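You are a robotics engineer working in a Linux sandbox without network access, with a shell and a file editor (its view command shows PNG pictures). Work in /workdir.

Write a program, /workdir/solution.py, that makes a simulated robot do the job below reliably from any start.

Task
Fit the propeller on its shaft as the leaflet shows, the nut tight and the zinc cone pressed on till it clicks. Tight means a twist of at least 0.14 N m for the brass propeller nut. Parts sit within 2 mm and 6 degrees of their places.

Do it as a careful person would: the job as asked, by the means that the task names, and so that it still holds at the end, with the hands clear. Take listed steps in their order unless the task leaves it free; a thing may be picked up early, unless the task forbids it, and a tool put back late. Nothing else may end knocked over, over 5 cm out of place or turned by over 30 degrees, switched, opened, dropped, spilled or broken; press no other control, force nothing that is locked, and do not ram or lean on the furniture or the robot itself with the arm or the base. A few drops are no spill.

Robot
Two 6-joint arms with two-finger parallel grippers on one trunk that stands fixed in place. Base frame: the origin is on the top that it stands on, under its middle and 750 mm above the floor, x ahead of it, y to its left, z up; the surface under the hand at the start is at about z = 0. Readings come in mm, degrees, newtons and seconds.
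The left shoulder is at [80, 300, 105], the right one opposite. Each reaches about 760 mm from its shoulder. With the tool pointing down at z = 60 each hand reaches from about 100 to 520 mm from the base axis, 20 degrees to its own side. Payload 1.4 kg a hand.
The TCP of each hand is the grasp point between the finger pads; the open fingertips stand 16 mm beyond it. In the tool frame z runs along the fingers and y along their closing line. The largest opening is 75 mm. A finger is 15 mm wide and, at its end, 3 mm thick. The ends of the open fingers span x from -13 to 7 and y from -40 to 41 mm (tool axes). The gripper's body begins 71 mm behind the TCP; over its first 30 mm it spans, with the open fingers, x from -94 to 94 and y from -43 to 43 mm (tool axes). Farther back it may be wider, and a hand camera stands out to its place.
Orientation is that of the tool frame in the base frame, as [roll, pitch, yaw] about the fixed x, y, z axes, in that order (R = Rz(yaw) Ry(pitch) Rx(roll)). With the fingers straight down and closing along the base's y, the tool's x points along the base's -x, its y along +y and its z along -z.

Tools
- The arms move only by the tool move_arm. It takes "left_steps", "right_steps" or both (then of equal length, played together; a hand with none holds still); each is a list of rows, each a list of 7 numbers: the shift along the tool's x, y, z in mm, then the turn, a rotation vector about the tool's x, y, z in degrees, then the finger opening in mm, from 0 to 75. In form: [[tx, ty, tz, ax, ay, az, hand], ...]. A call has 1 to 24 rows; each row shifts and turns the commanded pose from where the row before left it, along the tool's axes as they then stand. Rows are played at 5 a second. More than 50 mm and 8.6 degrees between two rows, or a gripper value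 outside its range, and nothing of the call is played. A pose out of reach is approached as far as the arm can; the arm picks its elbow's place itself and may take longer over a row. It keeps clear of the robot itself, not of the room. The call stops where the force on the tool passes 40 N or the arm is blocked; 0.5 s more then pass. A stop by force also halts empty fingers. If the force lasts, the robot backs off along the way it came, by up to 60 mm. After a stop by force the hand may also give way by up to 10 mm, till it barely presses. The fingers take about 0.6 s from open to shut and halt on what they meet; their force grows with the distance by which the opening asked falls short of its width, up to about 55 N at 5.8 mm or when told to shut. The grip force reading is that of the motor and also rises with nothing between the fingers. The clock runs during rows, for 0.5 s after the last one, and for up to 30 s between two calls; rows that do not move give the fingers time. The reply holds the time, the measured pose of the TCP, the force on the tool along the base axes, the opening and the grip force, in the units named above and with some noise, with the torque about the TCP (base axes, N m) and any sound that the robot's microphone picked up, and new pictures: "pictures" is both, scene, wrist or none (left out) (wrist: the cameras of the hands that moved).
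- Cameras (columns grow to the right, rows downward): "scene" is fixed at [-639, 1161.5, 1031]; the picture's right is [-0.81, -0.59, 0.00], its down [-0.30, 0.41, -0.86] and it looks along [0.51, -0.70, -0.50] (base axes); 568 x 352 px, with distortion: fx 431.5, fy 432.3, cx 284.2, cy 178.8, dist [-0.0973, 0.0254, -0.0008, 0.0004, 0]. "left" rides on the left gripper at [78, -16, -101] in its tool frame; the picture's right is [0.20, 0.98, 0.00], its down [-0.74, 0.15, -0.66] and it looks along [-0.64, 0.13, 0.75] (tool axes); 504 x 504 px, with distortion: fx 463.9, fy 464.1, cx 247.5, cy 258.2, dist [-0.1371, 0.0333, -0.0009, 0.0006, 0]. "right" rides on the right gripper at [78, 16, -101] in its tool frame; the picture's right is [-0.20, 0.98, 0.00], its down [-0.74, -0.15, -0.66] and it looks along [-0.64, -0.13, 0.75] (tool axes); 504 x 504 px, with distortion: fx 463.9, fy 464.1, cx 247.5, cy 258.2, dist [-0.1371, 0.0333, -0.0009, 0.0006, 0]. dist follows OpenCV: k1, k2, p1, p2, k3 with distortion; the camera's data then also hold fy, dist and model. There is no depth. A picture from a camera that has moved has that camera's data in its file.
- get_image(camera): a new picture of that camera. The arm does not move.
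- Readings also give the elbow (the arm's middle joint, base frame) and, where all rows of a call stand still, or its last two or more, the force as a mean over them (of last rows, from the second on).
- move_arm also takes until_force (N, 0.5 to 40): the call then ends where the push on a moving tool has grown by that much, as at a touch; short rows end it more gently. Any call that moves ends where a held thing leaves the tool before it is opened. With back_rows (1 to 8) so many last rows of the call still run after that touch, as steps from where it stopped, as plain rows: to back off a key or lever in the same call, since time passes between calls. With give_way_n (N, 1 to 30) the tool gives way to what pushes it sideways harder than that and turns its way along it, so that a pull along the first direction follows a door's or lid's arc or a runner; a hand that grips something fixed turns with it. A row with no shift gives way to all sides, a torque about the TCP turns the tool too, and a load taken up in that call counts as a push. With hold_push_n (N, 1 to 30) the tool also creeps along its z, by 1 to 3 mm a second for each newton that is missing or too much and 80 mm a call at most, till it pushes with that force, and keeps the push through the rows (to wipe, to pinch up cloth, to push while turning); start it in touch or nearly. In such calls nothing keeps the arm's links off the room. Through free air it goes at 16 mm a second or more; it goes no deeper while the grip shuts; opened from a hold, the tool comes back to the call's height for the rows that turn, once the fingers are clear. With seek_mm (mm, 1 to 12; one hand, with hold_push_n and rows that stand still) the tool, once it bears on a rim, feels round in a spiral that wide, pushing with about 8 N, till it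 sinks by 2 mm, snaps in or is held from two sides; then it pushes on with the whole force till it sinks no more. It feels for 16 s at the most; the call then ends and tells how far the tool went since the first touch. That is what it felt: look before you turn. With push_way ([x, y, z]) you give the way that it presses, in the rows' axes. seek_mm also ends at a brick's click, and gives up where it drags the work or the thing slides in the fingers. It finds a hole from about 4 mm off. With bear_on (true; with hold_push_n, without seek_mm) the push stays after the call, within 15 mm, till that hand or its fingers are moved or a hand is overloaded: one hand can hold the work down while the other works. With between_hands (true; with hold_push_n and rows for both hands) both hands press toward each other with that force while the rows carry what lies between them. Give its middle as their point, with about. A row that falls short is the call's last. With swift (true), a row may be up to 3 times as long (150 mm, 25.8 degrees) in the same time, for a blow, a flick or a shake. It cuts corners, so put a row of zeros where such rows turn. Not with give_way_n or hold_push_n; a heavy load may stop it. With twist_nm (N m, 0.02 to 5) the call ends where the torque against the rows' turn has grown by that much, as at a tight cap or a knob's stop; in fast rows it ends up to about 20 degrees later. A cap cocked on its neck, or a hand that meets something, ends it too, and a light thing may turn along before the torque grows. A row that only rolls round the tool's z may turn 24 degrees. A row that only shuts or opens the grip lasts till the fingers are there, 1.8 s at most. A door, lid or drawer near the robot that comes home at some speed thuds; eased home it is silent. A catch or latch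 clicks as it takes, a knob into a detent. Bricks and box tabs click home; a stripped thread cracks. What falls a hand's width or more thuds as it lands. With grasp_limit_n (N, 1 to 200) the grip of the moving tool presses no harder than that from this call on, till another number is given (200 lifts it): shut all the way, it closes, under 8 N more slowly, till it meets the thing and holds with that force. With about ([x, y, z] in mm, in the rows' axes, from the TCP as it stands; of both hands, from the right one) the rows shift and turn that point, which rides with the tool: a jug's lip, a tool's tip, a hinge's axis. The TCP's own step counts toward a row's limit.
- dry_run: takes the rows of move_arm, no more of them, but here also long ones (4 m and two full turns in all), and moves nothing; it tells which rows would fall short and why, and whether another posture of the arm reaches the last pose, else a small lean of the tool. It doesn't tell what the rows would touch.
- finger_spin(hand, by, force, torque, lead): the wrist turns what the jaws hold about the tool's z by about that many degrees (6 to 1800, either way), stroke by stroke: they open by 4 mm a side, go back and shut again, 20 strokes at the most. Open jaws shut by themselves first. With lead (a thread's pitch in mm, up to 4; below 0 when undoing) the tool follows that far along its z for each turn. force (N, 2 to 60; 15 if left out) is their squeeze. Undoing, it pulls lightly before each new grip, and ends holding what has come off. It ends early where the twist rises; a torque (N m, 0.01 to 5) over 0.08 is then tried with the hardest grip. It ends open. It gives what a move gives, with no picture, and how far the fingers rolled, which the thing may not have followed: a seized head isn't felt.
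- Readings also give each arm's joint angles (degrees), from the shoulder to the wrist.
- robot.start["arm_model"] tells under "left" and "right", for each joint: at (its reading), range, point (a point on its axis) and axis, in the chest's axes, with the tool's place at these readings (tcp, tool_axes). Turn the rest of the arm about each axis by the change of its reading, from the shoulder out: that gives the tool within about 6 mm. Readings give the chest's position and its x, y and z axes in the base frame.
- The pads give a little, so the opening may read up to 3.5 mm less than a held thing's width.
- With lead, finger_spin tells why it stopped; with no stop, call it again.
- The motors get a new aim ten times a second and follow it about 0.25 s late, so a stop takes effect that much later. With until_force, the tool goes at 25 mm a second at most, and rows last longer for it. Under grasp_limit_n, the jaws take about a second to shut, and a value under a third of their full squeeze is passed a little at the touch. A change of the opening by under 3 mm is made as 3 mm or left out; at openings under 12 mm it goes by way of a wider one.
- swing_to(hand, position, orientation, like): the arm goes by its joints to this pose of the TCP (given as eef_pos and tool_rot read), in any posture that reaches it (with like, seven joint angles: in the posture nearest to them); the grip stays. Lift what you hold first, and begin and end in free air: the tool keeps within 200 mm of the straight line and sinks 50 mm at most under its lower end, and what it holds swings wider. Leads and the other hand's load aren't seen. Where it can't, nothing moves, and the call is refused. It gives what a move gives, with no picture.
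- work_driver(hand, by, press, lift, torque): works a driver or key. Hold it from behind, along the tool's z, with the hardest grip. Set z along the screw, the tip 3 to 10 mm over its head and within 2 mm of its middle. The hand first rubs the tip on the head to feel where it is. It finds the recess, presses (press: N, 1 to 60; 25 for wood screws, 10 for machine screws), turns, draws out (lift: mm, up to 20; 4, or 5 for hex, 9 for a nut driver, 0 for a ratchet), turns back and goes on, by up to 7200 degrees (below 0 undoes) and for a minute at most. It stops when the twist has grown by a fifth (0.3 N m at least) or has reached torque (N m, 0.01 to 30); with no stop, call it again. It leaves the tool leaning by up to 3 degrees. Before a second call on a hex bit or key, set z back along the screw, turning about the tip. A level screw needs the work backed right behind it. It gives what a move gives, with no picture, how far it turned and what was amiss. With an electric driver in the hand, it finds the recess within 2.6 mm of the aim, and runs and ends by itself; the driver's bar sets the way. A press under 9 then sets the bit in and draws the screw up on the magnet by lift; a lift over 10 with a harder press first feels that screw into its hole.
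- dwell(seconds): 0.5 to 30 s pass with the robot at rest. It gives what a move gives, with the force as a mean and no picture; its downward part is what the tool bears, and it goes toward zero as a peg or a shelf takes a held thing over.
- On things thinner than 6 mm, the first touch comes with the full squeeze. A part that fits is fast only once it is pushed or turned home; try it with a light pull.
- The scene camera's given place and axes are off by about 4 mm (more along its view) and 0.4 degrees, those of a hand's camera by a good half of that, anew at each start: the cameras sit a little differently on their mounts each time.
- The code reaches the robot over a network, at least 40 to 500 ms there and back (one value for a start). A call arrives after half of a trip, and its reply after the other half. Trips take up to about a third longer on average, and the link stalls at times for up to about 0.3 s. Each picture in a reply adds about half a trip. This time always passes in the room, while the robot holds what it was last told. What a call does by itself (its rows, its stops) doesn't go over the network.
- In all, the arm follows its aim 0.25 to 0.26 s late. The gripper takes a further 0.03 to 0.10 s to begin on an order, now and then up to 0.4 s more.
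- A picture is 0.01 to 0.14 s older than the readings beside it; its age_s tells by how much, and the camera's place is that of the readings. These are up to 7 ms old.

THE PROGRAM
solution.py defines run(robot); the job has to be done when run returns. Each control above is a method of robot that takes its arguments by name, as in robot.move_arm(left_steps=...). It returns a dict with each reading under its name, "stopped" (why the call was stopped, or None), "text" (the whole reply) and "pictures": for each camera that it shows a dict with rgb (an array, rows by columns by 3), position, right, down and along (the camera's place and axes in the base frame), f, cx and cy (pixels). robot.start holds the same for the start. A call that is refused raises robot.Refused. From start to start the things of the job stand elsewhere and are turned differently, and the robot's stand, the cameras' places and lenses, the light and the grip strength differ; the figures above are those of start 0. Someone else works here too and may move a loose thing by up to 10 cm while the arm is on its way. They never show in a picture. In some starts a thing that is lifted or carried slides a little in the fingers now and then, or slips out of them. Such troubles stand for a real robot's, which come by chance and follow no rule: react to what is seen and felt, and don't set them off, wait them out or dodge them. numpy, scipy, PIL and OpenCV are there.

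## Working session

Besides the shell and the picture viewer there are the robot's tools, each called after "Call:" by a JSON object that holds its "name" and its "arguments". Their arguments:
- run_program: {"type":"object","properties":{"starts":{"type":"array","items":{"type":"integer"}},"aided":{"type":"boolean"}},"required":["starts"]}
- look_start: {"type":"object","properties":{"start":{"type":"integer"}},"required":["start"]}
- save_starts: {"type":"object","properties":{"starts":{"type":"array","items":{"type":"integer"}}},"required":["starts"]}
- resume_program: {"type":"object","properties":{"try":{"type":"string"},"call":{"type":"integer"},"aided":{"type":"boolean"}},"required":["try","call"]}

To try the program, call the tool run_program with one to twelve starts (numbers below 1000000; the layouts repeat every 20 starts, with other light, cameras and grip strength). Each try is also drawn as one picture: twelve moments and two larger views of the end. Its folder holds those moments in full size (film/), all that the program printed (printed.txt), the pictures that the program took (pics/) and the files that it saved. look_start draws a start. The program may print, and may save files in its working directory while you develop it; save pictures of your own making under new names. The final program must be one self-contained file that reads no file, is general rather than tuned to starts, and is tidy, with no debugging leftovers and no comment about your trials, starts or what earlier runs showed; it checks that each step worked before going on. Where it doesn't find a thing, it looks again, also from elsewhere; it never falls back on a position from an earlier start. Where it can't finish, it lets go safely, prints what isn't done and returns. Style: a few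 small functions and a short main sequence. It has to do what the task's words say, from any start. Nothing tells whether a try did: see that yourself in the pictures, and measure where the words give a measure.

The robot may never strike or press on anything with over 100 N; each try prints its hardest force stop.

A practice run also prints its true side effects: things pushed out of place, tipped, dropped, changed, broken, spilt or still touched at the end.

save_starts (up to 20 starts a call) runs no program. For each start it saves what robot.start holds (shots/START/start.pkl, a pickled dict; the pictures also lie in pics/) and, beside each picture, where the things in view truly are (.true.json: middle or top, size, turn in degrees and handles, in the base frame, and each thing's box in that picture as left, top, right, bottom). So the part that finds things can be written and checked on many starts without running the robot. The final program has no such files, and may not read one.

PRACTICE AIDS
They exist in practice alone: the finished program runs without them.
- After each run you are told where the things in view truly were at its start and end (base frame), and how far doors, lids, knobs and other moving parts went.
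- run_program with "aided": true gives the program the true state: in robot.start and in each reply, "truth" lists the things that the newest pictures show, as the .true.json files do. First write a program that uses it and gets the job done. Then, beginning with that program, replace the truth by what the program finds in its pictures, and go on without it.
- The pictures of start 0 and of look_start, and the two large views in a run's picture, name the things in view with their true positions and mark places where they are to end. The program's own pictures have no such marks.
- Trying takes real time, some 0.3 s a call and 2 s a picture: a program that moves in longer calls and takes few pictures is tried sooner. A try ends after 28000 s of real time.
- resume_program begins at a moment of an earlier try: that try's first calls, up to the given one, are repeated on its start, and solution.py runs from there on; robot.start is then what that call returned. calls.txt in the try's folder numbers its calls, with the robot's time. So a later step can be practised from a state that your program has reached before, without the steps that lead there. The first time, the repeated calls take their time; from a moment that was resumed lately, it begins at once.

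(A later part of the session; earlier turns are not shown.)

```bash
cd /workdir; cat src/a_geom.py src/b_view.py src/c_arm.py
```

```text
"""Fits the propeller: washer, propeller, sleeve, spacer, lock washer, nut and cone, in that order.

The things are found by fitting the edges of their shapes to the hand cameras' pictures; views of the shaft stand from
several sides also give each joint's offset. Each part is then picked up, seen in the fingers, lowered over the shaft
and seen on its seat before the next one is fetched. The blades are set as on the leaflet, the nut is turned until it
withstands the full twist, and the cone is pressed until it clicks.

Lengths are in mm, angles in degrees; a pose is a 4 x 4 matrix in the base frame.
"""
from functools import cached_property, partial
from itertools import product

import cv2
import numpy as np
from numpy.linalg import inv, norm
from scipy.optimize import least_squares
from scipy.spatial.transform import Rotation

RANDOM = np.random.default_rng(1)


class Trouble(Exception):
    """A step did not work."""


# ---------------------------------------------------------------- poses

def pose(shift=(0, 0, 0), turn=(0, 0, 0)):
    """Pose (or array of poses) from a shift and a rotation vector."""
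    shift, turn = np.broadcast_arrays(np.asarray(shift, float), np.asarray(turn, float))
    T = np.zeros(shift.shape[:-1] + (4, 4))
    R = Rotation.from_rotvec(np.radians(turn).reshape(-1, 3)).as_matrix()
    T[..., :3, :3] = R.reshape(T.shape[:-2] + (3, 3))
    T[..., :3, 3], T[..., 3, 3] = shift, 1
    return T


def spin(axis, angle):
    return pose(turn=np.multiply.outer(angle, np.eye(3)["xyz".index(axis)]))


def up(height):
    return pose(np.multiply.outer(height, [0, 0, 1]))


def parts_of(T):
    """Shift and rotation vector of a pose, as six numbers."""
    turn = Rotation.from_matrix(T[..., :3, :3].reshape(-1, 3, 3)).as_rotvec(degrees=True)
    return np.concatenate([T[..., :3, 3], turn.reshape(T.shape[:-2] + (3,))], -1)


def apply(T, points):
    return np.asarray(points, float) @ np.swapaxes(T[..., :3, :3], -1, -2) + T[..., None, :3, 3]


def unit(v):
    return v / (norm(v, axis=-1, keepdims=True) + 1e-12)


def tilt_of(T):
    return np.degrees(np.arccos(np.clip(T[..., 2, 2], -1, 1)))


def yaw_of(T):
    """The turn about z, going by the y axis."""
    return np.degrees(np.arctan2(-T[..., 0, 1], T[..., 1, 1]))


def wrap(angle, period=360):
    return (angle + period / 2) % period - period / 2


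def grid(*axes):
    return np.stack(np.meshgrid(*axes, indexing="ij"), -1).reshape(-1, len(axes)).astype(float)


def along(corners, step):
    """Points about `step` apart on a broken line, and the line's direction at each."""
    corners = np.asarray(corners, float)
    legs = np.diff(corners, axis=0)
    ends = np.r_[0, np.cumsum(norm(legs, axis=1))]
    count = max(1, round(ends[-1] / step))
    s = (np.arange(count) + .5) * ends[-1] / count
    leg = np.searchsorted(ends, s) - 1
    return corners[leg] + unit(legs)[leg] * (s - ends[leg])[:, None], unit(legs)[leg]


# ---------------------------------------------------------------- shapes

class Body:
    """A round or many-sided solid (or hole) about z, given by (height, radius) pairs and placed by `at`.

    A four-sided one may be `longer` in y. Its edges are sampled `step` apart, and are looked for if it is `drawn`.
    """

    def __init__(self, profile, sides=0, hole=False, at=np.eye(4), longer=0, step=1.5, drawn=True):
        profile = np.array(profile, float)
        self.z, self.r = profile.T
        self.sides, self.hole, self.at, self.longer, self.step, self.drawn = sides, hole, at, longer, step, drawn
        self.back = None if np.allclose(at, np.eye(4)) else inv(at)
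        self.wall, self.wall_way = along(profile, .2)
        sharp = np.r_[True, np.abs(np.diff(np.arctan2(np.diff(self.r), np.diff(self.z)))) > .45, True]
        lines = [self.loop(z, r) for z, r in profile[sharp] if r > 2]
        if sides:
            lines += list(np.stack([self.loop(z, r)[1:] for z, r in profile], 1))
        self.creases = [along(line, step) for line in lines]

    def moved(self, T, drawn=True):
        profile = np.c_[self.z, self.r]
        return Body(profile, self.sides, self.hole, T @ self.at, self.longer, self.step, self.drawn and drawn)

    def loop(self, z, r):
        count = self.sides or 72
        a = (np.arange(count + 1) + .5) * 2 * np.pi / count
        r = r / np.cos(np.pi / count)
        return apply(self.at, np.c_[r * np.cos(a), r * np.sin(a) + self.longer * np.sign(np.sin(a)), 0 * a + z])

    def surface(self, step, inset=0):
        levels = np.linspace(0, len(self.wall) - 1, 2 + int(len(self.wall) / 5 / step), dtype=int)
        return np.vstack([along(self.loop(z, max(r - inset, .1)), step)[0] for z, r in self.wall[levels]])

    def gap(self, points):
        """About how far the points lie outside; below zero inside."""
        points = points if self.back is None else apply(self.back, points)
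        x, y, z = np.abs(points[..., 0]), np.abs(points[..., 1]), points[..., 2]
        if self.sides == 4:
            r = np.maximum(x, y - self.longer)
        else:
            r = np.maximum(x, .5 * x + .866 * y) if self.sides else np.sqrt(x * x + y * y)
        return np.maximum(r - np.interp(z, self.z, self.r), np.maximum(self.z[0] - z, z - self.z[-1]))

    def edges(self, eye):
        """Points and directions of the creases and of the outline as seen from `eye`."""
        if self.sides or self.hole:
            return self.creases
        (z, r), (dz, dr), e = self.wall.T, self.wall_way.T, apply(inv(self.at), [eye])[0]
        c = (r + dr / dz * (e[2] - z)) / np.hypot(e[0], e[1])
        z, r, dz, dr, c = (v[np.abs(c) < 1] for v in (z, r, dz, dr, c))
        found = list(self.creases)
        for side in (1, -1):
            a = np.arctan2(e[1], e[0]) + side * np.arccos(c)
            points = np.c_[r * np.cos(a), r * np.sin(a), z]
            ways = unit(np.cross(np.c_[dz * np.cos(a), dz * np.sin(a), -dr], e - points))
            length = np.cumsum(norm(np.diff(points, axis=0, prepend=points[:1]), axis=1))
            kept = np.diff(np.round(length / self.step), prepend=0) > 0
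            found.append((apply(self.at, points[kept]), ways[kept] @ self.at[:3, :3].T))
        return found


def gap_to(model, points):
    gap = np.inf
    for body in model:
        gap = np.maximum(gap, -body.gap(points)) if body.hole else np.minimum(gap, body.gap(points))
    return gap


def outline(model, eye):
    """The edges of a model that can be seen from `eye`, a point in the model's frame."""
    points, ways = (np.vstack(v) for v in zip(*[edge for body in model if body.drawn for edge in body.edges(eye)]))
    sight = points[:, None] + unit(eye - points)[:, None] * np.geomspace(.7, np.ptp(points), 36)[:, None]
    seen = gap_to(model, sight).min(1) > -.2
    return points[seen], ways[seen]


def rod(radius, low, high, sides=0, **options):
    return Body([(low, radius), (high, radius)], sides, **options)


def disc(radius, low, high):
    """A disc whose rims are a little rounded."""
    return Body([(low + .2, radius - .3), (low + 1.1, radius), (high - 1.1, radius), (high - .2, radius - .3)])


def ring(outer, height, inner, chamfer):
    bore = [(0, inner + chamfer), (chamfer, inner), (height - chamfer, inner), (height, inner + chamfer)]
    return [disc(outer, 0, height), Body(bore, hole=True)]


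SHAFT = Body([(47.6, 8), (124, 8), (126.2, 5.9), (158.6, 5.9), (160, 4.8)])
BOSS = Body([(12.1, 40.7), (18.1, 40.7), (21.9, 33.3), (43.4, 28.6)], step=2.5)
BOLTS = [rod(6, 12.1, 20, at=pose(at)) for at in grid([-63.2, 63.2], [-53, 53], [0])]
STAND = [rod(80, 0, 12.1, 4, longer=-10, step=4), BOSS, rod(12.4, 43.4, 47.6), SHAFT,
         *[rod(8.8, 12.1, 13.2, at=bolt.at, step=3) for bolt in BOLTS]]
LETTERING = grid(np.arange(-40, 41), np.arange(-60, -53), [14])
BOARD = [rod(130, 0, 9, 4, longer=-10, step=4)]
PEGS = {"left": [rod(7, 9, 21, at=pose([10, 0, 0]))],
        "right": [rod(10, 9, 22, at=pose([-30, 70, 0])), *[rod(6, 9, 17, at=pose([70, y, 0])) for y in (70, -70)]]}
LEAFLET = [rod(141, -3, 0, 4, longer=69, step=6, at=pose([-48, 0, 132.5], [0, -70, 0]))]
DOME = np.sin(np.radians(np.arange(0, 90, 1.5)))
CONE = [Body([(0, 16.15), *zip(10 + 22.3 * DOME, 16.15 * (1 - DOME ** 2) ** .65)]),
        Body([(0, 7.5), (1.3, 6.2), (18, 6.2)], hole=True)]
NUT = [rod(12.72, 0, 12, 6), rod(6.2, 0, 12, hole=True)]
SLEEVE = [Body([(0, 9.4), (3, 11.6), (44.5, 11.6)], 4), disc(20, 44.2, 53.1), rod(9.1, 0, 2, 4, hole=True),
          Body([(0, 8.4), (52, 8.4), (53.1, 9.5)], hole=True)]
PROPELLER = [rod(27.6, 10, 56), rod(27, 0, 10, drawn=False), rod(12.4, 10, 56, 4, hole=True),
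             *[rod(38, -1, 1, at=spin("z", a) @ pose([60, 0, 24], [24, 11, 0]), drawn=False) for a in (37, 157, 277)]]
HUB_AND_BLADES = [rod(28, 0, 56),
                  *[rod(41, -3.5, 2.5, at=spin("z", a) @ pose([59, -1, 23], [21, 10, 0])) for a in (37, 157, 277)]]
SWEEP = np.radians(np.arange(-140, 111, 5))
RIM = [51.9, -10.3, 20.4] + np.c_[np.cos(SWEEP), np.sin(SWEEP), np.cos(2 * SWEEP), np.sin(2 * SWEEP)] @ [
    [36.7, 7.2, -5.2], [6.9, 35.3, 16.2], [2.6, -10.3, -.5], [8.6, 6.3, -1.9]]
BLADE_RIMS = [np.vstack(v) for v in zip(*[along(apply(spin("z", a), RIM), 2) for a in (37, 157, 277)])]


# ---------------------------------------------------------------- pictures

# Sections of a finger in the tool frame: z, least x, greatest x, inner and outer y beyond half the opening.
FINGER = np.array([[16, -4.9, 6, 0, 2.76], [2.6, -17, 6, 0, 5.16], [-10.9, -29.5, 6, .86, 7.57],
                   [-19.5, -37.2, 6, 1.38, 11], [-47, -62, 6, 3.1, 22.6], [-60, -72, 6, 3.5, 24]])
MOUNTS = {1: pose([78, -16, -100], [-34.35, -27.96, 74.7]), -1: pose([78, 16, -100], [-29.53, -36.25, 96.82])}
BLIND_ROW = 430
# Colours as log(red / green) and log(blue / green).
COLOURS = {"table": [(-.21, .05)], "wood": [(.195, -.37), (.1, -.29), (.27, -.52)],
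           "blue": [(-.22, .19), (-.38, .28), (-.11, .16)], "grey": [(-.06, .02), (.02, -.08)],
           "brass": [(.24, -.75), (.07, -.55), (.4, -1.3)], "orange": [(.5, -.38), (.72, -.7), (.85, -1.2)]}


def chroma(rgb):
    logs = np.log(cv2.GaussianBlur(rgb, (0, 0), 1).astype(np.float32) + 6)
    return logs[..., [0, 2]] - logs[..., 1:2]


def colour_cast(rgb):
    """How far a camera's colours are off, going by the table and the boards."""
    offsets = np.vstack([chroma(rgb)[:300:3, ::3].reshape(-1, 2) - COLOURS[name][0] for name in ("table", "wood")])
    casts = grid(*2 * [np.arange(-.15, .151, .01)])
    return max(casts, key=lambda cast: np.exp(-((offsets - cast) ** 2).sum(1) / .03 ** 2).sum())


def finger_corners(opening):
    """Corners by finger, section and corner."""
    z, far, near, inner, outer = FINGER.T
    corners = np.stack([np.c_[x, y + opening / 2, z] for x, y in
                        ((far, inner), (near, inner), (near, outer), (far, outer))], 1)
    return np.stack([corners, corners * [1, -1, 1]])


def finger_edges(opening, step, sections=len(FINGER)):
    lines = []
    for finger in finger_corners(opening)[:, :sections]:
        lines += [*np.swapaxes(finger, 0, 1), finger[0, [0, 1, 2, 3, 0]]]
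    return [np.vstack(v) for v in zip(*[along(line, step) for line in lines])]


class View:
    """A picture from a hand's camera."""

    def __init__(self, picture, arm=None):
        self.rgb, self.arm = picture["rgb"], arm
        self.K = np.array([[picture["f"], 0, picture["cx"]], [0, picture["fy"], picture["cy"]], [0, 0, 1]])
        self.dist = np.array(picture["dist"], float)
        smooth = cv2.GaussianBlur(np.sqrt(self.rgb.astype(np.float32) + 8) * 16, (0, 0), .8)
        self.slopes = [cv2.Sobel(smooth, -1, dx, 1 - dx, scale=1 / 8) for dx in (1, 0)]
        self.free = np.zeros(self.rgb.shape[:2], np.uint8)
        self.free[3:BLIND_ROW, 3:-3] = 1
        self.camera = np.eye(4)
        if arm:
            self.q = arm.now()
            self.place()
            hue = chroma(self.rgb) - arm.cast.astype(np.float32)
            self.colours = np.argmin([np.min([(hue[..., 0] - r) ** 2 + (hue[..., 1] - b) ** 2 for r, b in shades], 0)
                                      for shades in COLOURS.values()], 0).astype(np.uint8)
            fingers = self.finger_mask(float(arm.read("gripper_width")), arm.hand(self.q))
            self.free &= 1 - cv2.dilate(fingers, np.ones((7, 7)))

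    def place(self):
        """Takes up the arm's latest calibration."""
        self.camera = inv(self.arm.hand(self.q) @ self.arm.mount)
        return self.camera

    def mask(self, colour):
        return (self.colours == list(COLOURS).index(colour)).astype(np.float32)

    def eye(self):
        return inv(self.camera)[:3, 3]

    def pixel(self, points):
        p = apply(self.camera, points)
        depth = np.maximum(p[..., 2], 1)
        x, y = p[..., 0] / depth, p[..., 1] / depth
        k1, k2, p1, p2, _ = self.dist
        r2 = np.minimum(x * x + y * y, 1.5)
        scale = 1 + r2 * (k1 + r2 * k2) + 2 * (p1 * y + p2 * x)
        return np.stack([x * scale + p2 * r2, y * scale + p1 * r2], -1) * np.diag(self.K)[:2] + self.K[:2, 2]

    def ray(self, pixels):
        xy = cv2.undistortPoints(np.array(pixels, float).reshape(-1, 1, 2), self.K, self.dist)[:, 0]
        return unit(np.c_[xy, np.ones(len(xy))] @ self.camera[:3, :3])

    def on_level(self, pixels, height):
        rays = self.ray(pixels)
        return self.eye() + rays * (height - self.eye()[2]) / np.minimum(rays[:, 2:], -.01)

    def at(self, image, pixels):
        """Values of an image at pixels; zero where the view is blocked."""
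        column, row = np.moveaxis(np.clip(np.round(pixels), 0, len(image) - 1).astype(int), -1, 0)
        return image[row, column] * self.free[row, column]

    def hull(self, points):
        return cv2.fillConvexPoly(np.zeros_like(self.free), cv2.convexHull(np.int32(self.pixel(points))), 1)

    def hide(self, points):
        """Leaves out what lies behind these points."""
        self.free &= 1 - cv2.dilate(self.hull(points), np.ones((5, 5)))

    def finger_mask(self, opening, hand):
        mask = np.zeros_like(self.free)
        for finger in finger_corners(opening):
            for section in range(len(finger) - 1):
                cuts = np.linspace(finger[section], finger[section + 1], 4)
                for k in range(3):
                    pixels = self.pixel(apply(hand, cuts[k:k + 2].reshape(-1, 3)))
                    cv2.fillConvexPoly(mask, cv2.convexHull(np.int32(pixels * 16)), 1, 8, 4)
        return mask

    def edge(self, pixels, normals):
        """Contrast across the given normals."""
        where = pixels.astype(np.float32)
        gx, gy = (cv2.remap(g, where, None, cv2.INTER_CUBIC) for g in self.slopes)
        nx, ny = normals[..., :1], normals[..., 1:]
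        contrast = norm(gx * nx + gy * ny, axis=-1) - norm(gx * ny - gy * nx, axis=-1)
        return np.maximum(contrast, 0) * self.at(self.free, pixels)

    @cached_property
    def contrasts(self):
        """How clear an edge there is at or beside each pixel, for eight directions."""
        (gx, gy), angles = self.slopes, np.arange(8) * np.pi / 8
        across = np.array([norm(gx * np.float32(np.cos(a)) + gy * np.float32(np.sin(a)), axis=-1) for a in angles])
        across = np.maximum(across - np.roll(across, 4, 0), 0) * self.free
        return np.array([cv2.dilate(np.uint8(255 * g / (g + 6)), np.ones((2, 2))) for g in across])

    def trace(self, T, points, ways):
        """Pixels of edge points, and the edges' normals in the picture."""
        pixels = self.pixel(apply(T, points))
        way = unit(self.pixel(apply(T, points + .2 * ways)) - pixels)
        return pixels, way[:, ::-1] * [-1, 1]

    def nearest_edges(self, pixels, normals, reach):
        """Distance along each normal to a nearby edge in the picture, and how clear that edge is."""
        offsets = np.arange(-reach - .5, reach + .6, .5)
        g = self.edge(pixels[:, None] + offsets[:, None] * normals[:, None], normals[:, None])
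        mid = g[:, 1:-1]
        merit = (mid >= g[:, :-2]) * (mid > g[:, 2:]) * mid / (mid + 6) * np.exp(-(offsets[1:-1] / reach) ** 2)
        i, j = np.arange(len(g)), merit.argmax(1)
        a, b, c = g[i, j], g[i, j + 1], g[i, j + 2]
        distance = offsets[j + 1] + np.clip(.25 * (a - c) / np.minimum(a - 2 * b + c, -1e-6), -.5, .5)
        return distance, (merit[i, j] > 0) * b * b / (b * b + 16)

    def outline(self, model, T):
        points, ways = outline(model, apply(inv(T), [self.eye()])[0])
        free = self.at(self.free, self.pixel(apply(T, points))) > 0
        return points[free], ways[free]


def pull(view, edges, T, reach):
    """For each edge point: how it moves across its edge with the pose, how far off it lies, and how clear that is."""
    pixels, normals = view.trace(T, *edges)
    moved = view.pixel(apply(T, edges[0] + .05 * np.eye(3)[:, None]))
    slope = ((moved - pixels) * normals).sum(-1).T / .05
    return np.c_[slope, np.radians(np.cross(edges[0], slope))], *view.nearest_edges(pixels, normals, reach)


def align(edges, T, prior, sigma, reaches, axes=np.eye(4)):
    """Draws edges, given by view, onto those of the pictures.

    `sigma` is how far they may leave `prior`, along and about `axes`.
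    Gives the pose, the share of the edges that match, and the information matrix.
    """
    scaled = np.kron(np.eye(2), axes[:3, :3].T @ T[:3, :3]) / np.array(sigma, float)[:, None]
    weight = scaled.T @ scaled
    views = [view for view in edges if len(edges[view][0]) >= 12]
    if not views:
        return T, 0., weight
    for reach in reaches:
        J, distance, clear = map(np.concatenate, zip(*[pull(view, edges[view], T, reach) for view in views]))
        back, step = parts_of(inv(T) @ prior), np.zeros(6)
        for scale in (1, .5, .25, .2):
            w = clear / (1 + ((distance - J @ step) / max(.5, reach * scale)) ** 2) ** 2
            info = J.T @ (J * w[:, None]) + weight
            step = np.linalg.solve(info, J.T @ (w * distance) + weight @ back)
        T = T @ pose(step[:3], step[3:])
    return T, float(np.mean(clear * np.exp(-(distance - J @ step) ** 2))), info


def fit(views, model, T, sigma, reaches=((6, 4, 3), (3, 2, 2)), axes=np.eye(4)):
    prior = T
    for stage in reaches:
        T, score, info = align({view: view.outline(model, T) for view in views}, T, prior, sigma, stage, axes)
    return T, score, info


def snap(view, model, T, radius):
    """Shifts a model across the picture, by up to `radius` mm, to where its edges match best."""
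    pixels, normals = view.trace(T, *view.outline(model, T))
    if len(pixels) < 12:
        return T, 0.
    middle, distance = pixels.mean(0), norm(T[:3, 3] - view.eye())
    reach = radius * view.K[0, 0] / distance
    shifts = grid(*2 * [np.linspace(-reach, reach, 2 * int(np.clip(reach / 3, 10, 25)) + 1)])
    column, row = np.clip(np.round(pixels + shifts[:, None]), 0, len(view.rgb) - 1).astype(int).T
    way = np.round(np.arctan2(normals[:, 1], normals[:, 0]) * 8 / np.pi).astype(int) % 8
    scores = view.contrasts[way[:, None], row, column].sum(0) / len(pixels) / 255
    rays = view.ray([middle, middle + shifts[scores.argmax()]])
    return pose(distance * (rays[1] - rays[0])) @ T, scores.max()


def find_mount(picture, sign):
    """The camera's pose on the hand, from where the open fingers show."""
    view, hand = View(picture), inv(MOUNTS[sign])
    points, ways = finger_edges(OPEN, 1.2, sections=4)
    for reaches in ((16, 12, 8), (5, 3, 2, 2)):
        mask, (pixels, normals) = view.finger_mask(OPEN, hand), view.trace(hand, points, ways)
        rim = view.at(mask, pixels + 1.5 * normals) != view.at(mask, pixels - 1.5 * normals)
        hand = align({view: (points[rim], ways[rim])}, hand, inv(MOUNTS[sign]), (4, 4, 4, .2, .2, .2), reaches)[0]
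    return inv(hand)


# ---------------------------------------------------------------- the arms

UPPER_ARM, FOREARM, WRIST = 264, 252.2, 74
SHOULDER, ELBOW_BEND = (20, 105), 13.75
WRIST_TO_TCP = pose([44, 0, 166.3])
TCP_TO_PADS = pose([2.7, 0, -3.8])
LOWEST, HIGHEST = np.array([[-140, -80, 25, -85, -80, -113], [140, 112, 168, 85, 80, 113]])
JOINT_SPREAD = np.array([1.7, .8, .8, 1.7, 1.7, 2.2])
OPEN, PINCH = 75, np.array([.5, 0, 12])


def tool(place, yaw=0, pitch=0):
    """A hand at `place`, its fingers raised by `pitch` from straight down toward the direction `yaw`."""
    return pose(place) @ spin("z", yaw) @ spin("y", 180 - np.asarray(pitch))


def joints_of(T, base):
    """Joint angles for poses of the TCP; NaN where the arm is too short."""
    wrist = (T @ inv(WRIST_TO_TCP))[..., :3, 3] - base
    swing = np.arctan2(wrist[..., 1], wrist[..., 0])
    R = spin("z", -np.degrees(swing)) @ T
    slope = np.arctan2(R[..., 0, 2], R[..., 2, 2]) % (2 * np.pi)
    out = np.hypot(wrist[..., 0], wrist[..., 1]) - SHOULDER[0] - WRIST * np.sin(slope)
    high = wrist[..., 2] - SHOULDER[1] - WRIST * np.cos(slope)
    cos = (out ** 2 + high ** 2 - UPPER_ARM ** 2 - FOREARM ** 2) / (2 * UPPER_ARM * FOREARM)
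    bend = np.arccos(np.where(np.abs(cos) <= 1, cos, np.nan))
    lean = np.arctan2(out, high) - np.arctan2(FOREARM * np.sin(bend), UPPER_ARM + FOREARM * np.cos(bend))
    bend = bend + np.radians(ELBOW_BEND)
    side, roll = -np.arcsin(np.clip(R[..., 1, 2], -1, 1)), np.arctan2(R[..., 1, 0], R[..., 1, 1])
    return np.degrees(np.stack([swing, lean, bend, slope - lean - bend, side, roll], -1))


def links_of(q, base):
    """Frames of the elbow, the forearm's end and the TCP for joint angles."""
    q = np.moveaxis(q, -1, 0)
    shoulder = pose(base) @ spin("z", q[0]) @ pose([SHOULDER[0], 0, SHOULDER[1]])
    elbow = shoulder @ spin("y", q[1]) @ up(UPPER_ARM)
    end = elbow @ spin("y", q[2] - ELBOW_BEND) @ up(FOREARM)
    wrist = end @ spin("y", q[3] + ELBOW_BEND) @ up(WRIST)
    return elbow, end, wrist @ spin("x", q[4]) @ spin("z", q[5]) @ WRIST_TO_TCP


def rows_through(poses, opening):
    return [[*map(float, row), float(opening)] for row in parts_of(inv(poses[:-1]) @ poses[1:])]


class Arm:
    """One arm. Its poses are those of the real fingers: the readings, corrected by the joints' offsets."""

    def __init__(self, robot, side):
        self.robot, self.side, self.reply = robot, side, robot.start
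        self.sign = 1 if side == "left" else -1
        self.base = np.array([60, 300 * self.sign, 0.])
        self.offsets, self.opening, self.heard, self.failed = np.zeros(6), OPEN, "", []
        self.mount = find_mount(robot.start["pictures"][side], self.sign)
        self.cast = colour_cast(robot.start["pictures"][side]["rgb"])

    def read(self, name):
        return np.array(self.reply[f"{self.side}_{name}"], float)

    def reading(self):
        turn = Rotation.from_euler("xyz", self.read("tool_rot"), degrees=True)
        return pose(self.read("eef_pos"), turn.as_rotvec(degrees=True))

    def joints(self, T):
        return joints_of(T @ inv(TCP_TO_PADS), self.base) - self.offsets

    def hand(self, q):
        return links_of(q + self.offsets, self.base)[2] @ TCP_TO_PADS

    def now(self):
        return joints_of(self.reading(), self.base)

    def pose(self):
        return self.hand(self.now())

    def spare(self, T):
        """Degrees left to the nearest joint limit; below zero out of reach."""
        q = self.joints(T)
        return np.nan_to_num(np.minimum(q - LOWEST, HIGHEST - q).min(-1), nan=-99)

    def bearing(self, point):
        return np.degrees(np.arctan2(*(point - self.base)[1::-1]))

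    def holding(self):
        return self.opening == 0 and self.read("gripper_width") > 10

    def play(self, rows, **options):
        """Plays rows. False if they end at a force or twist that was asked for; any other stop is trouble."""
        for first in range(0, len(rows), 24):
            try:
                self.reply = self.robot.move_arm(**{self.side + "_steps": rows[first:first + 24]}, **options)
            except self.robot.Refused as refusal:
                raise Trouble(f"a move was refused: {refusal}") from refusal
            self.heard += self.reply.get("heard") or ""
            if self.reply["stopped"]:
                if "asked" not in self.reply["stopped"]:
                    raise Trouble(self.reply["stopped"])
                return False
        return True

    def follow(self, path, speed=35, **options):
        """Moves along joint angles, `speed` mm a row at most."""
        path = np.vstack([self.now(), path])
        if np.isnan(path).any():
            raise Trouble("a move is out of reach")
        steps = parts_of(inv(self.hand(path[:-1])) @ self.hand(path[1:]))
        length = np.r_[0, np.cumsum(np.maximum(norm(steps[:, :3], axis=1) / speed, norm(steps[:, 3:], axis=1) / 7))]
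        at = np.linspace(0, length[-1], int(length[-1]) + 2)
        path = np.stack([np.interp(at, length, q) for q in path.T], 1)
        return self.play(rows_through(links_of(path, self.base)[2], self.opening), **options)

    def slide(self, T, speed=20, **options):
        """Moves the fingers in a straight line."""
        here = self.pose()
        way = parts_of(inv(here) @ T) * np.linspace(0, 1, 9)[1:, None]
        return self.follow(self.joints(here @ pose(way[:, :3], way[:, 3:])), speed, **options)

    def sink(self, depth, speed, force):
        """Goes straight down, or until the push has grown by `force`."""
        return self.slide(up(-depth) @ self.pose(), speed, until_force=force)

    def approach(self, T):
        """Comes down to a pose exactly. Each try ends the same way, so that the joints' friction acts alike."""
        goal = self.joints(T)
        back = self.joints(up(4) @ T) - goal
        back += np.sign(back) * np.maximum([.3, 0, 0, .8, .8, .8] - np.abs(back), 0)
        self.slide(up(4) @ T)
        for _ in range(4):
            path = np.array([self.now(), goal + back, goal + back, goal + back / 2, goal])
            self.play(rows_through(links_of(path, self.base)[2], self.opening))
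            if norm(apply(self.pose(), [PINCH]) - apply(T, [PINCH])) < .4:
                return

    def fingers(self, opening):
        self.opening = opening
        self.play([[0, 0, 0, 0, 0, 0, float(opening)]])
        return float(self.read("gripper_width"))

    def look(self):
        self.play([[0, 0, 0, 0, 0, 0, float(self.opening)]], pictures="wrist")
        return View(self.reply["pictures"][self.side], self)
```

```bash
cd /workdir; cat src/d_plan.py src/e_find.py
```

```text
# ---------------------------------------------------------------- keeping clear

class Thing:
    """Something on the bench: how it looks, the room it takes, and its pose once that is known."""

    def __init__(self, name, model, colour=None, solid=None, T=None, margin=0):
        self.name, self.model, self.colour, self.T, self.margin = name, model, colour, T, margin
        self.fill(solid or model)

    def fill(self, bodies):
        """Sets the room that it takes."""
        self.solid = [body for body in bodies if not body.hole]
        self.skin = np.vstack([body.surface(max(5, body.r.max() / 4)) for body in self.solid])


def hand_balls(arm, opening):
    """Centres and radii of balls that fill the hand, in the tool frame."""
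    corners = finger_corners(opening)
    cuts = np.concatenate([corners, (corners[:, 1:] + corners[:, :-1]) / 2], 1)
    groups = [(np.linspace(cuts[:, :, [0, 3]], cuts[:, :, [1, 2]], 4).reshape(-1, 3), 0),
              (grid(np.linspace(-94, 8, 11), np.linspace(-56, 56, 5), [-66]), 8),
              (grid([-78, -44, -10], [-42, 0, 42], [-90]), 18),
              (grid([-44], [0], [-120, -145]), 36), (grid([-44], [0], [-170]), 52),
              (apply(arm.mount, grid([-19, 0, 19], [-19, 0, 19], [-21, -2])), 7),
              (np.linspace(arm.mount[:3, 3] - [0, 0, 20], [-5, 0, -150], 5), 9)]
    return np.vstack([g[0] for g in groups]), np.concatenate([np.full(len(c), r) for c, r in groups])


def clearance(centres, radii, things):
    """Least gap between each set of balls and the things; counted up to 30 mm."""
    radii = np.broadcast_to(radii, centres.shape[:-1])
    bottoms = centres[..., 2] - radii
    gaps = np.full(bottoms.shape, 30.)
    for thing in things:
        if thing.T is not None:
            low = bottoms < apply(thing.T, thing.skin)[:, 2].max() + 30
            gap = gap_to(thing.solid, apply(inv(thing.T), centres[low])) - radii[low] - thing.margin
            gaps[low] = np.minimum(gaps[low], gap)
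    return gaps.min(-1)


def room(arm, q, things, opening=None, load=None):
    """Clearance of the arm at joint angles q; `load` holds points of what it carries."""
    centres, radii = hand_balls(arm, opening or max(arm.opening, arm.read("gripper_width")))
    if load is not None:
        centres, radii = np.vstack([centres, load]), np.r_[radii, np.zeros(len(load))]
    elbow, end, _ = links_of(q, arm.base)
    forearm = np.linspace(elbow[..., :3, 3], end[..., :3, 3], 5, axis=-2)
    return clearance(np.concatenate([apply(arm.hand(q), centres), forearm], -2), np.r_[radii, np.full(5, 42)], things)


def route(arm, goal, things, load=None):
    """A smooth path of joint angles to the goal that keeps clear of things."""
    ends = np.array([arm.now(), arm.joints(goal)])
    straight = np.linspace(*ends, 4)
    length = norm(np.diff(apply(arm.hand(straight), [[0, 0, 0], [80, 0, -100]]), axis=0), axis=-1).sum(0).max()
    t = np.linspace(0, 1, int(length / 16) + 6)[:, None]
    blend = np.c_[(1 - t) ** 3, 3 * t * (1 - t) ** 2, 3 * t * t * (1 - t), t ** 3]
    first, last = room(arm, ends, things, load=load)
    wanted = np.minimum(np.minimum(first + .15 * length * t, last + .15 * length * (1 - t)), 22)[:, 0] - 2
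    best, tries = straight, straight[None]
    for spread in (2, 3, 3, 4, 6, 8, 11, 15, 20, *np.geomspace(25, 6, 12)):
        lack = np.maximum(wanted - room(arm, blend @ tries, things, load=load), 0)
        k = (lack.max(1) + lack.mean(1) + .02 * norm(tries - straight, axis=(1, 2))).argmin()
        best, worst = tries[k], lack[k].max()
        if worst < 1:
            break
        tries = np.repeat(best[None], 30, 0)
        tries[1:, 1:3] = np.clip(best[1:3] + spread * RANDOM.normal(size=(29, 2, 6)), LOWEST, HIGHEST)
    if worst > 10:
        raise Trouble(f"there is no free way for the {arm.side} hand")
    return blend @ best


def travel(arm, goal, things, load=None):
    arm.follow(route(arm, goal, things, load))


def hidden(target, eyes, screens):
    return clearance(np.linspace(target, eyes, 24, axis=-2)[..., 2:, :], 10, screens) < 0


def viewpoints(arm, target, things, screens, distance, yaw, pitch):
    """Hand poses that show the target past the screens, those nearest to the wish first."""
    sights = unit(np.array([[0, -.12, 1], [0, -.36, 1], [.3, -.32, 1], [-.3, -.32, 1]]))
    scales = [.85, 1, 1.2, 1.45, 1.8]
    yaws, pitches, scale, sight = grid(np.arange(-135, 136, 15), np.arange(-30, 46, 5), scales, range(4)).T
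    hands = tool([0, 0, 0], arm.bearing(target) + yaws, pitches)
    before_camera = distance * scale[:, None] * sights[sight.astype(int)]
    hands[:, :3, 3] = target - apply(hands @ arm.mount, before_camera[:, None])[:, 0]
    cost = np.abs(yaws - yaw) / 30 + np.abs(pitches - pitch) / 12 + 6 * np.abs(np.log(scale)) + 2 * (sight > 0)
    hands = hands[np.argsort(cost + 8 * hidden(target, (hands @ arm.mount)[:, :3, 3], screens))]
    hands = hands[arm.spare(hands) > 2][:300]
    return hands[room(arm, arm.joints(hands), things) > 20]


# ---------------------------------------------------------------- finding the large things

WORK_AREA = np.arange(70, 580, 2.), np.arange(-560, 561, 2.)


def spots(view, mask, size, level):
    """Places at the height `level` where the mask has a patch of about that size, the clearest first."""
    points = grid(*WORK_AREA, [level])
    patch = view.at(mask, view.pixel(points)).reshape(len(WORK_AREA[0]), -1)
    merit = cv2.GaussianBlur(patch, (0, 0), size / 6) - cv2.GaussianBlur(patch, (0, 0), size / 3)
    peak = ((merit == cv2.dilate(merit, np.ones((int(size / 3),) * 2))) & (merit > .1)).ravel()
    return points[peak][np.argsort(-merit.ravel()[peak])]


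def nudged(T, x):
    """Poses shifted and turned about their own origin, along the base axes."""
    return pose(T[:3, 3] + x[..., :3], x[..., 3:]) @ pose(-T[:3, 3]) @ T


def hunt(views, thing, T, spread):
    """Moves a slab about until it covers its colour in the views and leaves as little of it outside as it can."""
    slab = thing.model[0]
    rims = [along(slab.loop(slab.z[-1], slab.r[0] + out), 22)[0] for out in (-40, -18, -6, 6, 18, 40)]
    points, signs = np.vstack(rims), np.repeat([1, 1, 1, -1, -1, -1], [len(rim) for rim in rims])
    images = [2 * view.mask(thing.colour) - 1 for view in views]
    tries = RANDOM.normal(size=(1500, 6)) * spread
    for _ in range(9):
        placed = apply(nudged(T, tries), points)
        merit = sum(view.at(image + .6, view.pixel(placed)) @ signs for view, image in zip(views, images))
        best = tries[np.argsort(((tries / spread) ** 2).sum(1) - merit)[:30]]
        tries = RANDOM.multivariate_normal(best.mean(0), 1.5 * np.cov(best.T), 300)
    return nudged(T, best.mean(0))


def sight(view, thing, guesses, trust):
    """A measurement of where a thing stands before the camera, with its weights; None if it doesn't show."""
    fits = [fit([view], thing.model, T, (12, 12, 12, 5, 5, 5), ((14, 10, 8), (6, 4, 3), (3, 2, 2))) for T in guesses]
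    T, score, info = max(fits, key=lambda f: f[1], default=(None, 0, None))
    if score > .53:
        spread = inv(info) / trust + np.diag([.6, .6, .6, .15, .15, .15]) ** 2
        return view, thing, view.camera @ T, inv(np.linalg.cholesky(spread))


def sight_stand(view, stand):
    """Works in a picture whose pose is still some degrees off."""
    guesses = [hunt([view], stand, pose(spot - [0, 0, 12], [0, 0, yaw]), (30, 30, 15, 3, 3, 20))
               for spot in spots(view, view.mask(stand.colour), 220, 12)[:1] for yaw in range(0, 180, 30)]
    return sight(view, stand, guesses + ([] if stand.T is None else [stand.T]), .25)


def calibrate(arms, sights):
    """Fits the joints' offsets, and the places of the things that lie flat on the table, to the measurements."""
    firsts = {thing: inv(view.camera) @ seen for view, thing, seen, _ in sights[::-1]}

    def misfit(x):
        for arm, offsets in zip(arms, x[:12].reshape(2, 6)):
            arm.offsets = offsets
        for thing, (px, py, yaw) in zip(firsts, x[12:].reshape(-1, 3)):
            thing.T = pose([px, py, 0], [0, 0, yaw])
        errors = [arm.offsets / JOINT_SPREAD for arm in arms]
        for view, thing, seen, weights in sights:
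            error = inv(seen) @ view.place() @ thing.T
            errors.append(weights @ parts_of(error if error[0, 0] > 0 else error @ spin("z", 180)))
        return np.concatenate(errors)

    start = np.concatenate([arm.offsets for arm in arms] + [parts_of(T)[[0, 1, 5]] for T in firsts.values()])
    misfit(least_squares(misfit, start, loss="soft_l1", max_nfev=15).x)
```

```bash
cd /workdir; cat src/f_parts.py src/g_bench.py
```

```text
# ---------------------------------------------------------------- finding the parts

class Part(Thing):
    """A part to be fitted.

    `seat` is the height of its foot on the shaft. It is `width` wide where it is best pinched: at the height `grip`,
    with the fingers raised by `pitch`, or by `steepest` at most. It may be found at the `tilts`, and comes to stand if
    it is let go at a tilt under `topples`, or to lie on its side from the tilts `lying`. `period` is its symmetry.
    """

    def __init__(self, name, model, colour, seat, width, grip, pitch=30, steepest=45, tilts=(0, 25, 90), topples=48,
                 lying=(), period=0, solid=None):
        super().__init__(name, model, colour, solid, margin=3)
        self.seat, self.width, self.grip, self.pitch, self.steepest = seat, width, grip, pitch, steepest
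        self.topples, self.lying, self.period = topples, lying, period
        self.height = max(body.z[-1] for body in model)
        self.opening, self.thin = min(width + 16, OPEN), self.height < 6
        self.face = np.vstack([body.surface(3, 1) for body in model if not body.hole])
        self.size = np.ptp(self.face[:, :2]) * .8 if solid else width
        self.rests = [spin("z", way) @ spin("y", tilt) @ spin("z", yaw) for tilt in tilts
                      for way in (range(0, 360, 30) if tilt % 180 else [0]) for yaw in np.arange(0, period or 1, 22.5)]
        self.lost, self.home, self.fitted, self.tries = True, False, False, 0

    def lowest(self, T):
        return apply(T, self.face)[..., 2].min(-1)

    def centre(self, T=None):
        return ((self.T if T is None else T) @ up(self.height / 2))[..., :3, 3]

    def seen_at(self, T):
        """Takes note of its pose; one that is nearly upright is taken as upright."""
        if tilt_of(T) < 9:
            T = pose(self.centre(T)) @ spin("z", yaw_of(T)) @ up(-self.height / 2)
        self.T, self.lost = T, False


def make_parts():
    return [Part("thrust washer", ring(19.4, 9, 8.85, 1.5), "brass", 50, 38, 8, 40),
            Part("propeller", PROPELLER, "grey", 59, 56, 50, tilts=(0, 18), topples=5, period=360,
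                 solid=[rod(28, 0, 56), Body([(8, 82), (12, 91), (18, 96), (24, 97), (39, 97)])]),
            Part("sleeve", SLEEVE, "orange", 71, 40, 50.5, 35, 55, (0, 20, 55, 80, 180), topples=6,
                 lying=(79, 108), period=90),
            Part("spacer", ring(15.2, 8, 8.8, 1.2), "grey", 124, 30, 7.5),
            Part("lock washer", ring(15.92, 2.5, 6.4, .9), "grey", 132, 32, 2.5, tilts=(0, 25)),
            Part("nut", NUT, "brass", 134.5, 25, 9, tilts=(0, 30, 90), topples=44, period=60),
            Part("cone", CONE, "grey", 148, 32, 8, tilts=(0, 25, 122), topples=42, lying=[122])]


def best_of(scored):
    return max(scored, key=lambda pair: pair[1])


def edge_match(view, model, T):
    """Share of a model's edges that the picture shows, with all directions counting alike."""
    pixels, normals = view.trace(T, *view.outline(model, T))
    if len(pixels) < 12:
        return 0.
    distance, clear = view.nearest_edges(pixels, normals, 2)
    way = (np.arctan2(normals[:, 1], normals[:, 0]) * 6 / np.pi % 6).astype(int) % 6
    counts = np.bincount(way, minlength=6)
    shares = np.bincount(way, clear * np.exp(-(distance / 1.2) ** 2), 6) / (counts + 1)
    return shares.sum() / max((counts > 1).sum(), 4)


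def colour_match(view, part, T):
    """Shares of the part's face and of a band round it that have its colour, and the share of it that is in view."""
    pixels, hull = view.pixel(apply(T, part.face)), view.hull(apply(T, part.face))
    band = (cv2.dilate(hull, np.ones((21, 21))) - cv2.dilate(hull, np.ones((9, 9)))) & view.free
    mask, shown = view.mask(part.colour), view.at(view.free, pixels).mean()
    return view.at(mask, pixels).mean() / (shown + 1e-6), (mask * band).sum() / (band.sum() + 1), shown


def judge(view, part, T):
    """How well a part lying at this pose explains the picture, from 0 to 1."""
    inside, outside, shown = colour_match(view, part, T)
    colour = np.clip(.5 + inside, 0, 1) * (1 - .6 * outside)
    return edge_match(view, part.model, T) * colour * min(1, shown / .8)


def recognise(view, part, spot):
    """Poses in which the part fits the patch at `spot`, with their scores."""
    pixel, guesses = view.pixel([spot]), []
    for rest in part.rests:
        rest = pose(-apply(rest, part.face).mean(0)) @ rest
        place = view.on_level(pixel, (9 if rest[2, 2] > .99 else 2) - part.lowest(rest))[0]
        guesses.append(snap(view, part.model, pose(place) @ rest, .35 * part.size))
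    guesses = guesses[:1] + sorted(guesses[1:], key=lambda guess: -guess[1])[:6]
    fits = [fit([view], part.model, T, (8, 8, 5, 8, 8, 15))[0] for T, _ in guesses]
    aloft = [max(0, part.lowest(T) - 18, -part.lowest(T)) for T in fits]
    return [(T, judge(view, part, T) * np.exp(-(a / 14) ** 2)) for T, a in zip(fits, aloft)]


def examine(first, second, part):
    """Settles how a part lies from two views; gives its score."""
    guesses, scored = [(part.T, second, first)], []
    for one, other in (first, second), (second, first):
        guesses += [(T, other, one) for T, score in recognise(one, part, part.centre()) if score > .25]
    for guess, one, other in guesses:
        T = fit([one], part.model, snap(one, part.model, guess, 9)[0], (4, 4, 4, 8, 8, 10))[0]
        U = fit([other], part.model, snap(other, part.model, T, 6)[0], (3, 3, 3, 3, 3, 4))[0]
        scored.append((T if one is second else U, np.sqrt(judge(one, part, T) * judge(other, part, U))))
    T, score = best_of(scored)
    log('   examine', part.name, part.centre(T), 'tilt %.0f score %.2f' % (tilt_of(T), score), sorted([(round(float(s), 2), round(tilt_of(U))) for U, s in scored])[::-1][1:4], 'true', [(t['centre'], t['tilt']) for t in [truth(second.arm.reply, KEY[part.name])] if t])  #DEV
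    note(second, part.model, T)  #DEV
    part.seen_at(T)
    return score


def track(view, part, spread=6, least=.35):
    """Finds a part again near where it was, and gives its score; if it isn't there, it counts as lost."""
    fits = [fit([view], part.model, guess, (spread, spread, spread, 5, 5, 8))[0]
            for guess in (part.T, snap(view, part.model, part.T, 2 * spread)[0])]
    T, score = best_of([(T, judge(view, part, T)) for T in fits])
    log('   track', part.name, part.centre(T), 'tilt %.0f score %.2f' % (tilt_of(T), score))  #DEV
    note(view, part.model, T)  #DEV
    part.lost = score < least
    if not part.lost:
        part.seen_at(T)
    return score


# ---------------------------------------------------------------- the bench

class Bench:
    """The arms, and all that is known about what stands before them."""

    def __init__(self, robot):
        self.robot = robot  #DEV
        self.arms = self.left, self.right = Arm(robot, "left"), Arm(robot, "right")
        self.stand = Thing("stand", STAND, "blue", STAND + BOLTS + [rod(80, 0, 14, 4, longer=-10)], margin=1)
        self.leaflet = Thing("leaflet", LEAFLET, "grey", [rod(141, -90, 0, 4, longer=69, at=LEAFLET[0].at)], margin=5)
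        self.boards = {arm: Thing("board", BOARD, "wood", BOARD + PEGS[arm.side]) for arm in self.arms}
        self.table = Thing("table", [rod(1000, -99, 0, 4)], T=pose())
        self.supports = [self.table, *self.boards.values()]
        self.lid = Thing("what loose parts may reach up to", [rod(1000, -99, 55, 4)], T=pose())
        self.parts, self.out, self.held = make_parts(), set(self.arms), None
        self.robot_parts = [Thing("arm's foot", [rod(62, 0, 150)], T=pose(arm.base)) for arm in self.arms]
        self.robot_parts.append(Thing("trunk", [rod(70, 0, 400)], T=pose()))
        self.other_hand = Thing("other hand", [Body([(-230, 100), (-70, 100), (16, 45)], 4)])
        self.unseen = [Thing("what is not seen yet", [rod(600, 0, 80, 4)], T=pose()),
                       Thing("what is not seen yet", [rod(100, 0, 300, 4, longer=500)], T=pose([560, 0, 0]))]

    def loose(self):
        return [part for part in self.parts if not part.fitted]

    def things(self, arm, *but):
        """All that an arm has to keep clear of."""
        self.other_hand.T = self.other(arm).pose()
        known = [self.stand, self.leaflet, *self.supports, *self.parts, *self.robot_parts, *self.unseen]
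        return [thing for thing in known + [self.other_hand] if thing not in but]

    def on_shaft(self, T, within=8):
        return norm((T - self.stand.T)[:2, 3]) < within

    def other(self, arm):
        return self.right if arm is self.left else self.left

    def arms_for(self, point):
        """The arms, the nearer one first."""
        return sorted(self.arms, key=lambda arm: norm(point - arm.base))

    def go(self, arm, hand, part=None, hold=None):
        """Brings a hand, and the part that it holds, to a pose, high over what lies about."""
        if self.other(arm) in self.out:
            self.park(self.other(arm))
        self.out.add(arm)
        load = None if part is None else apply(inv(hold), part.skin)
        rise(arm, load)
        travel(arm, hand, self.things(arm, part) + [self.lid], load)

    def park(self, arm):
        rise(arm)
        travel(arm, high_pose(arm, -20), self.things(arm) + [self.lid])
        self.out.discard(arm)

    def screens(self):
        """What may stand in the way of a view."""
        return [part for part in self.parts if part.fitted and part.name == "propeller"]

    def view_of(self, arm, target, distance, yaw=0, pitch=10):
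        """A picture of a place, taken by this arm or, if it can't get a view, by the other."""
        for arm in arm, self.other(arm):
            things = self.things(arm, self.other_hand) + [self.lid]
            arm.opening = OPEN
            for hand in viewpoints(arm, np.array(target, float), things, self.screens(), distance, yaw, pitch)[:1]:
                self.go(arm, hand)
                return arm.look()
        return arm.look()


def rise(arm, load=None, height=70):
    """Lifts the fingertips, and what they carry, straight up to a height."""
    points = np.vstack([finger_corners(arm.opening)[:, 0].reshape(-1, 3), *([] if load is None else [load])])
    lack = height - apply(arm.pose(), points)[:, 2].min()
    if lack > 3:
        arm.slide(up(lack) @ arm.pose(), 15)


def high_pose(arm, inward, pitch=15):
    """The hand drawn in, higher than the shaft, swung by `inward` toward the middle."""
    return pose(arm.base) @ spin("z", -arm.sign * inward) @ tool([155, 0, 192], 0, pitch)


def find_stand(bench, arm):
    """A first measurement of the stand; once its place is known, the arm looks there."""
    for k, (pitch, inward) in enumerate(product((15, 25), (50, 30, 70, 60, 40, 15))):
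        if bench.stand.T is None:
            arm.follow([arm.joints(high_pose(arm, inward, pitch))])
            view = arm.look()
        else:
            view = bench.view_of(arm, bench.stand.T[:3, 3] + [0, 0, 45], 360, 15 * k * (-1) ** k, pitch)
        if first := sight_stand(view, bench.stand):
            return first
    raise Trouble("the shaft stand was not found")


def measure_stand(bench, arm, sights):
    """Looks at the stand from several sides, which also shows how far the arm's readings are off."""
    sights.append(find_stand(bench, arm))
    for distance, yaw, pitch in ((270, 0, 10), (250, 50, 10), (250, -50, 10), (330, 0, 25)):
        calibrate(bench.arms, sights)
        view = bench.view_of(arm, bench.stand.T[:3, 3] + [0, 0, 45], distance, yaw, pitch)
        sights += filter(None, [sight_stand(view, bench.stand)])
    calibrate(bench.arms, sights)


def face_stand(stand, views):
    """Settles which side of the stand is its front, the one with the lettering."""
    def lettering(T):
        return sum(np.median(view.at(view.contrasts.max(0), view.pixel(apply(T, LETTERING)))) for view in views)

    stand.T = max(stand.T, stand.T @ spin("z", 180), key=lettering)


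def measure_board(bench, arm, sights, aims):
    """Finds an arm's board and looks it over; gives the views."""
    travel(arm, high_pose(arm, 0), bench.things(arm))
    board, views = bench.boards[arm], [arm.look()]
    earlier = [s[0] for s in sights if s[0].arm is arm]
    board.T = hunt(views + earlier, board, pose([290, arm.base[1], 0]), (50, 90, 2, .3, .3, 8))
    views += [bench.view_of(arm, board.T[:3, 3] + aim, 300, 0, -5) for aim in aims]
    board.T = hunt(views, board, board.T, (15, 15, 2, .3, .3, 3))
    sights += filter(None, [sight(view, board, [board.T], .04) for view in views])
    return views


def in_reach(bench, spot):
    """Whether a loose part could lie there: not in the leaflet, the stand's boss or the robot."""
    solid = [bench.leaflet, *bench.robot_parts]
    return clearance(np.r_[spot[:2], 30][None], 0, solid) > -8 and norm(spot[:2] - bench.stand.T[:2, 3]) > 40


def spot_parts(bench, views, parts):
    """Finds the parts in the views; gives, for each, its likely poses with their scores, the best first."""
    found = []
    for view in views:
        view.place()
        boss = view.hull(apply(bench.stand.T, BOSS.surface(10)))
        for part in parts:
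            for spot in spots(view, view.mask(part.colour) * (1 - boss), part.size, 9 + part.height / 3)[:8]:
                if in_reach(bench, spot):
                    T, score = best_of(recognise(view, part, spot))
                    found.append((score * (1.15 - norm(T[:3, 3] - view.eye()) / 1500), part, T))
    found.sort(key=lambda f: -f[0])
    kept = []
    for score, part, T in found:
        if score > .25 and all(norm(part.centre(T) - other.centre(U)) > 22 for _, other, U in kept):
            kept.append((score, part, T))
    return {part: [(T, score) for score, other, T in kept if other is part] for part in parts}


def find_parts(bench, views, parts):
    for part, poses in spot_parts(bench, views, parts).items():
        if poses:
            part.seen_at(poses[0][0])


def survey(bench):
    """Finds everything on the bench."""
    sights, propeller = [], bench.parts[1]
    for arm in bench.arms:
        arm.slide(high_pose(arm, 0), 35)
    bench.park(bench.right)
    measure_stand(bench, bench.left, sights)
    left_views = measure_board(bench, bench.left, sights, [(20, -110, 0), (20, 0, 0)])
    bench.park(bench.left)
    bench.out.add(bench.right)
    measure_stand(bench, bench.right, sights)
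    aims = [(-60, -100, 0), (-60, 100, 0), (110, 100, 0), (110, 0, 0), (110, -100, 0)]
    right_views = measure_board(bench, bench.right, sights, aims)
    calibrate(bench.arms, sights)
    stand_views = [view for view, thing, *_ in sights if thing is bench.stand]
    views = left_views + right_views + stand_views
    for view in views:
        view.place()
    face_stand(bench.stand, stand_views)
    bench.leaflet.T = hunt(views, bench.leaflet, pose([560, 25, 0]), (40, 90, .5, .1, .5, 4))
    find_parts(bench, left_views, [propeller])
    find_parts(bench, right_views, [part for part in bench.parts if part is not propeller])
    beyond = [pose([300, board.T[1, 3] + 950 * arm.sign, 0]) for arm, board in bench.boards.items()]
    bench.unseen = [Thing("what stands beside the boards", [rod(600, 0, 120, 4)], T=T) for T in beyond]
```

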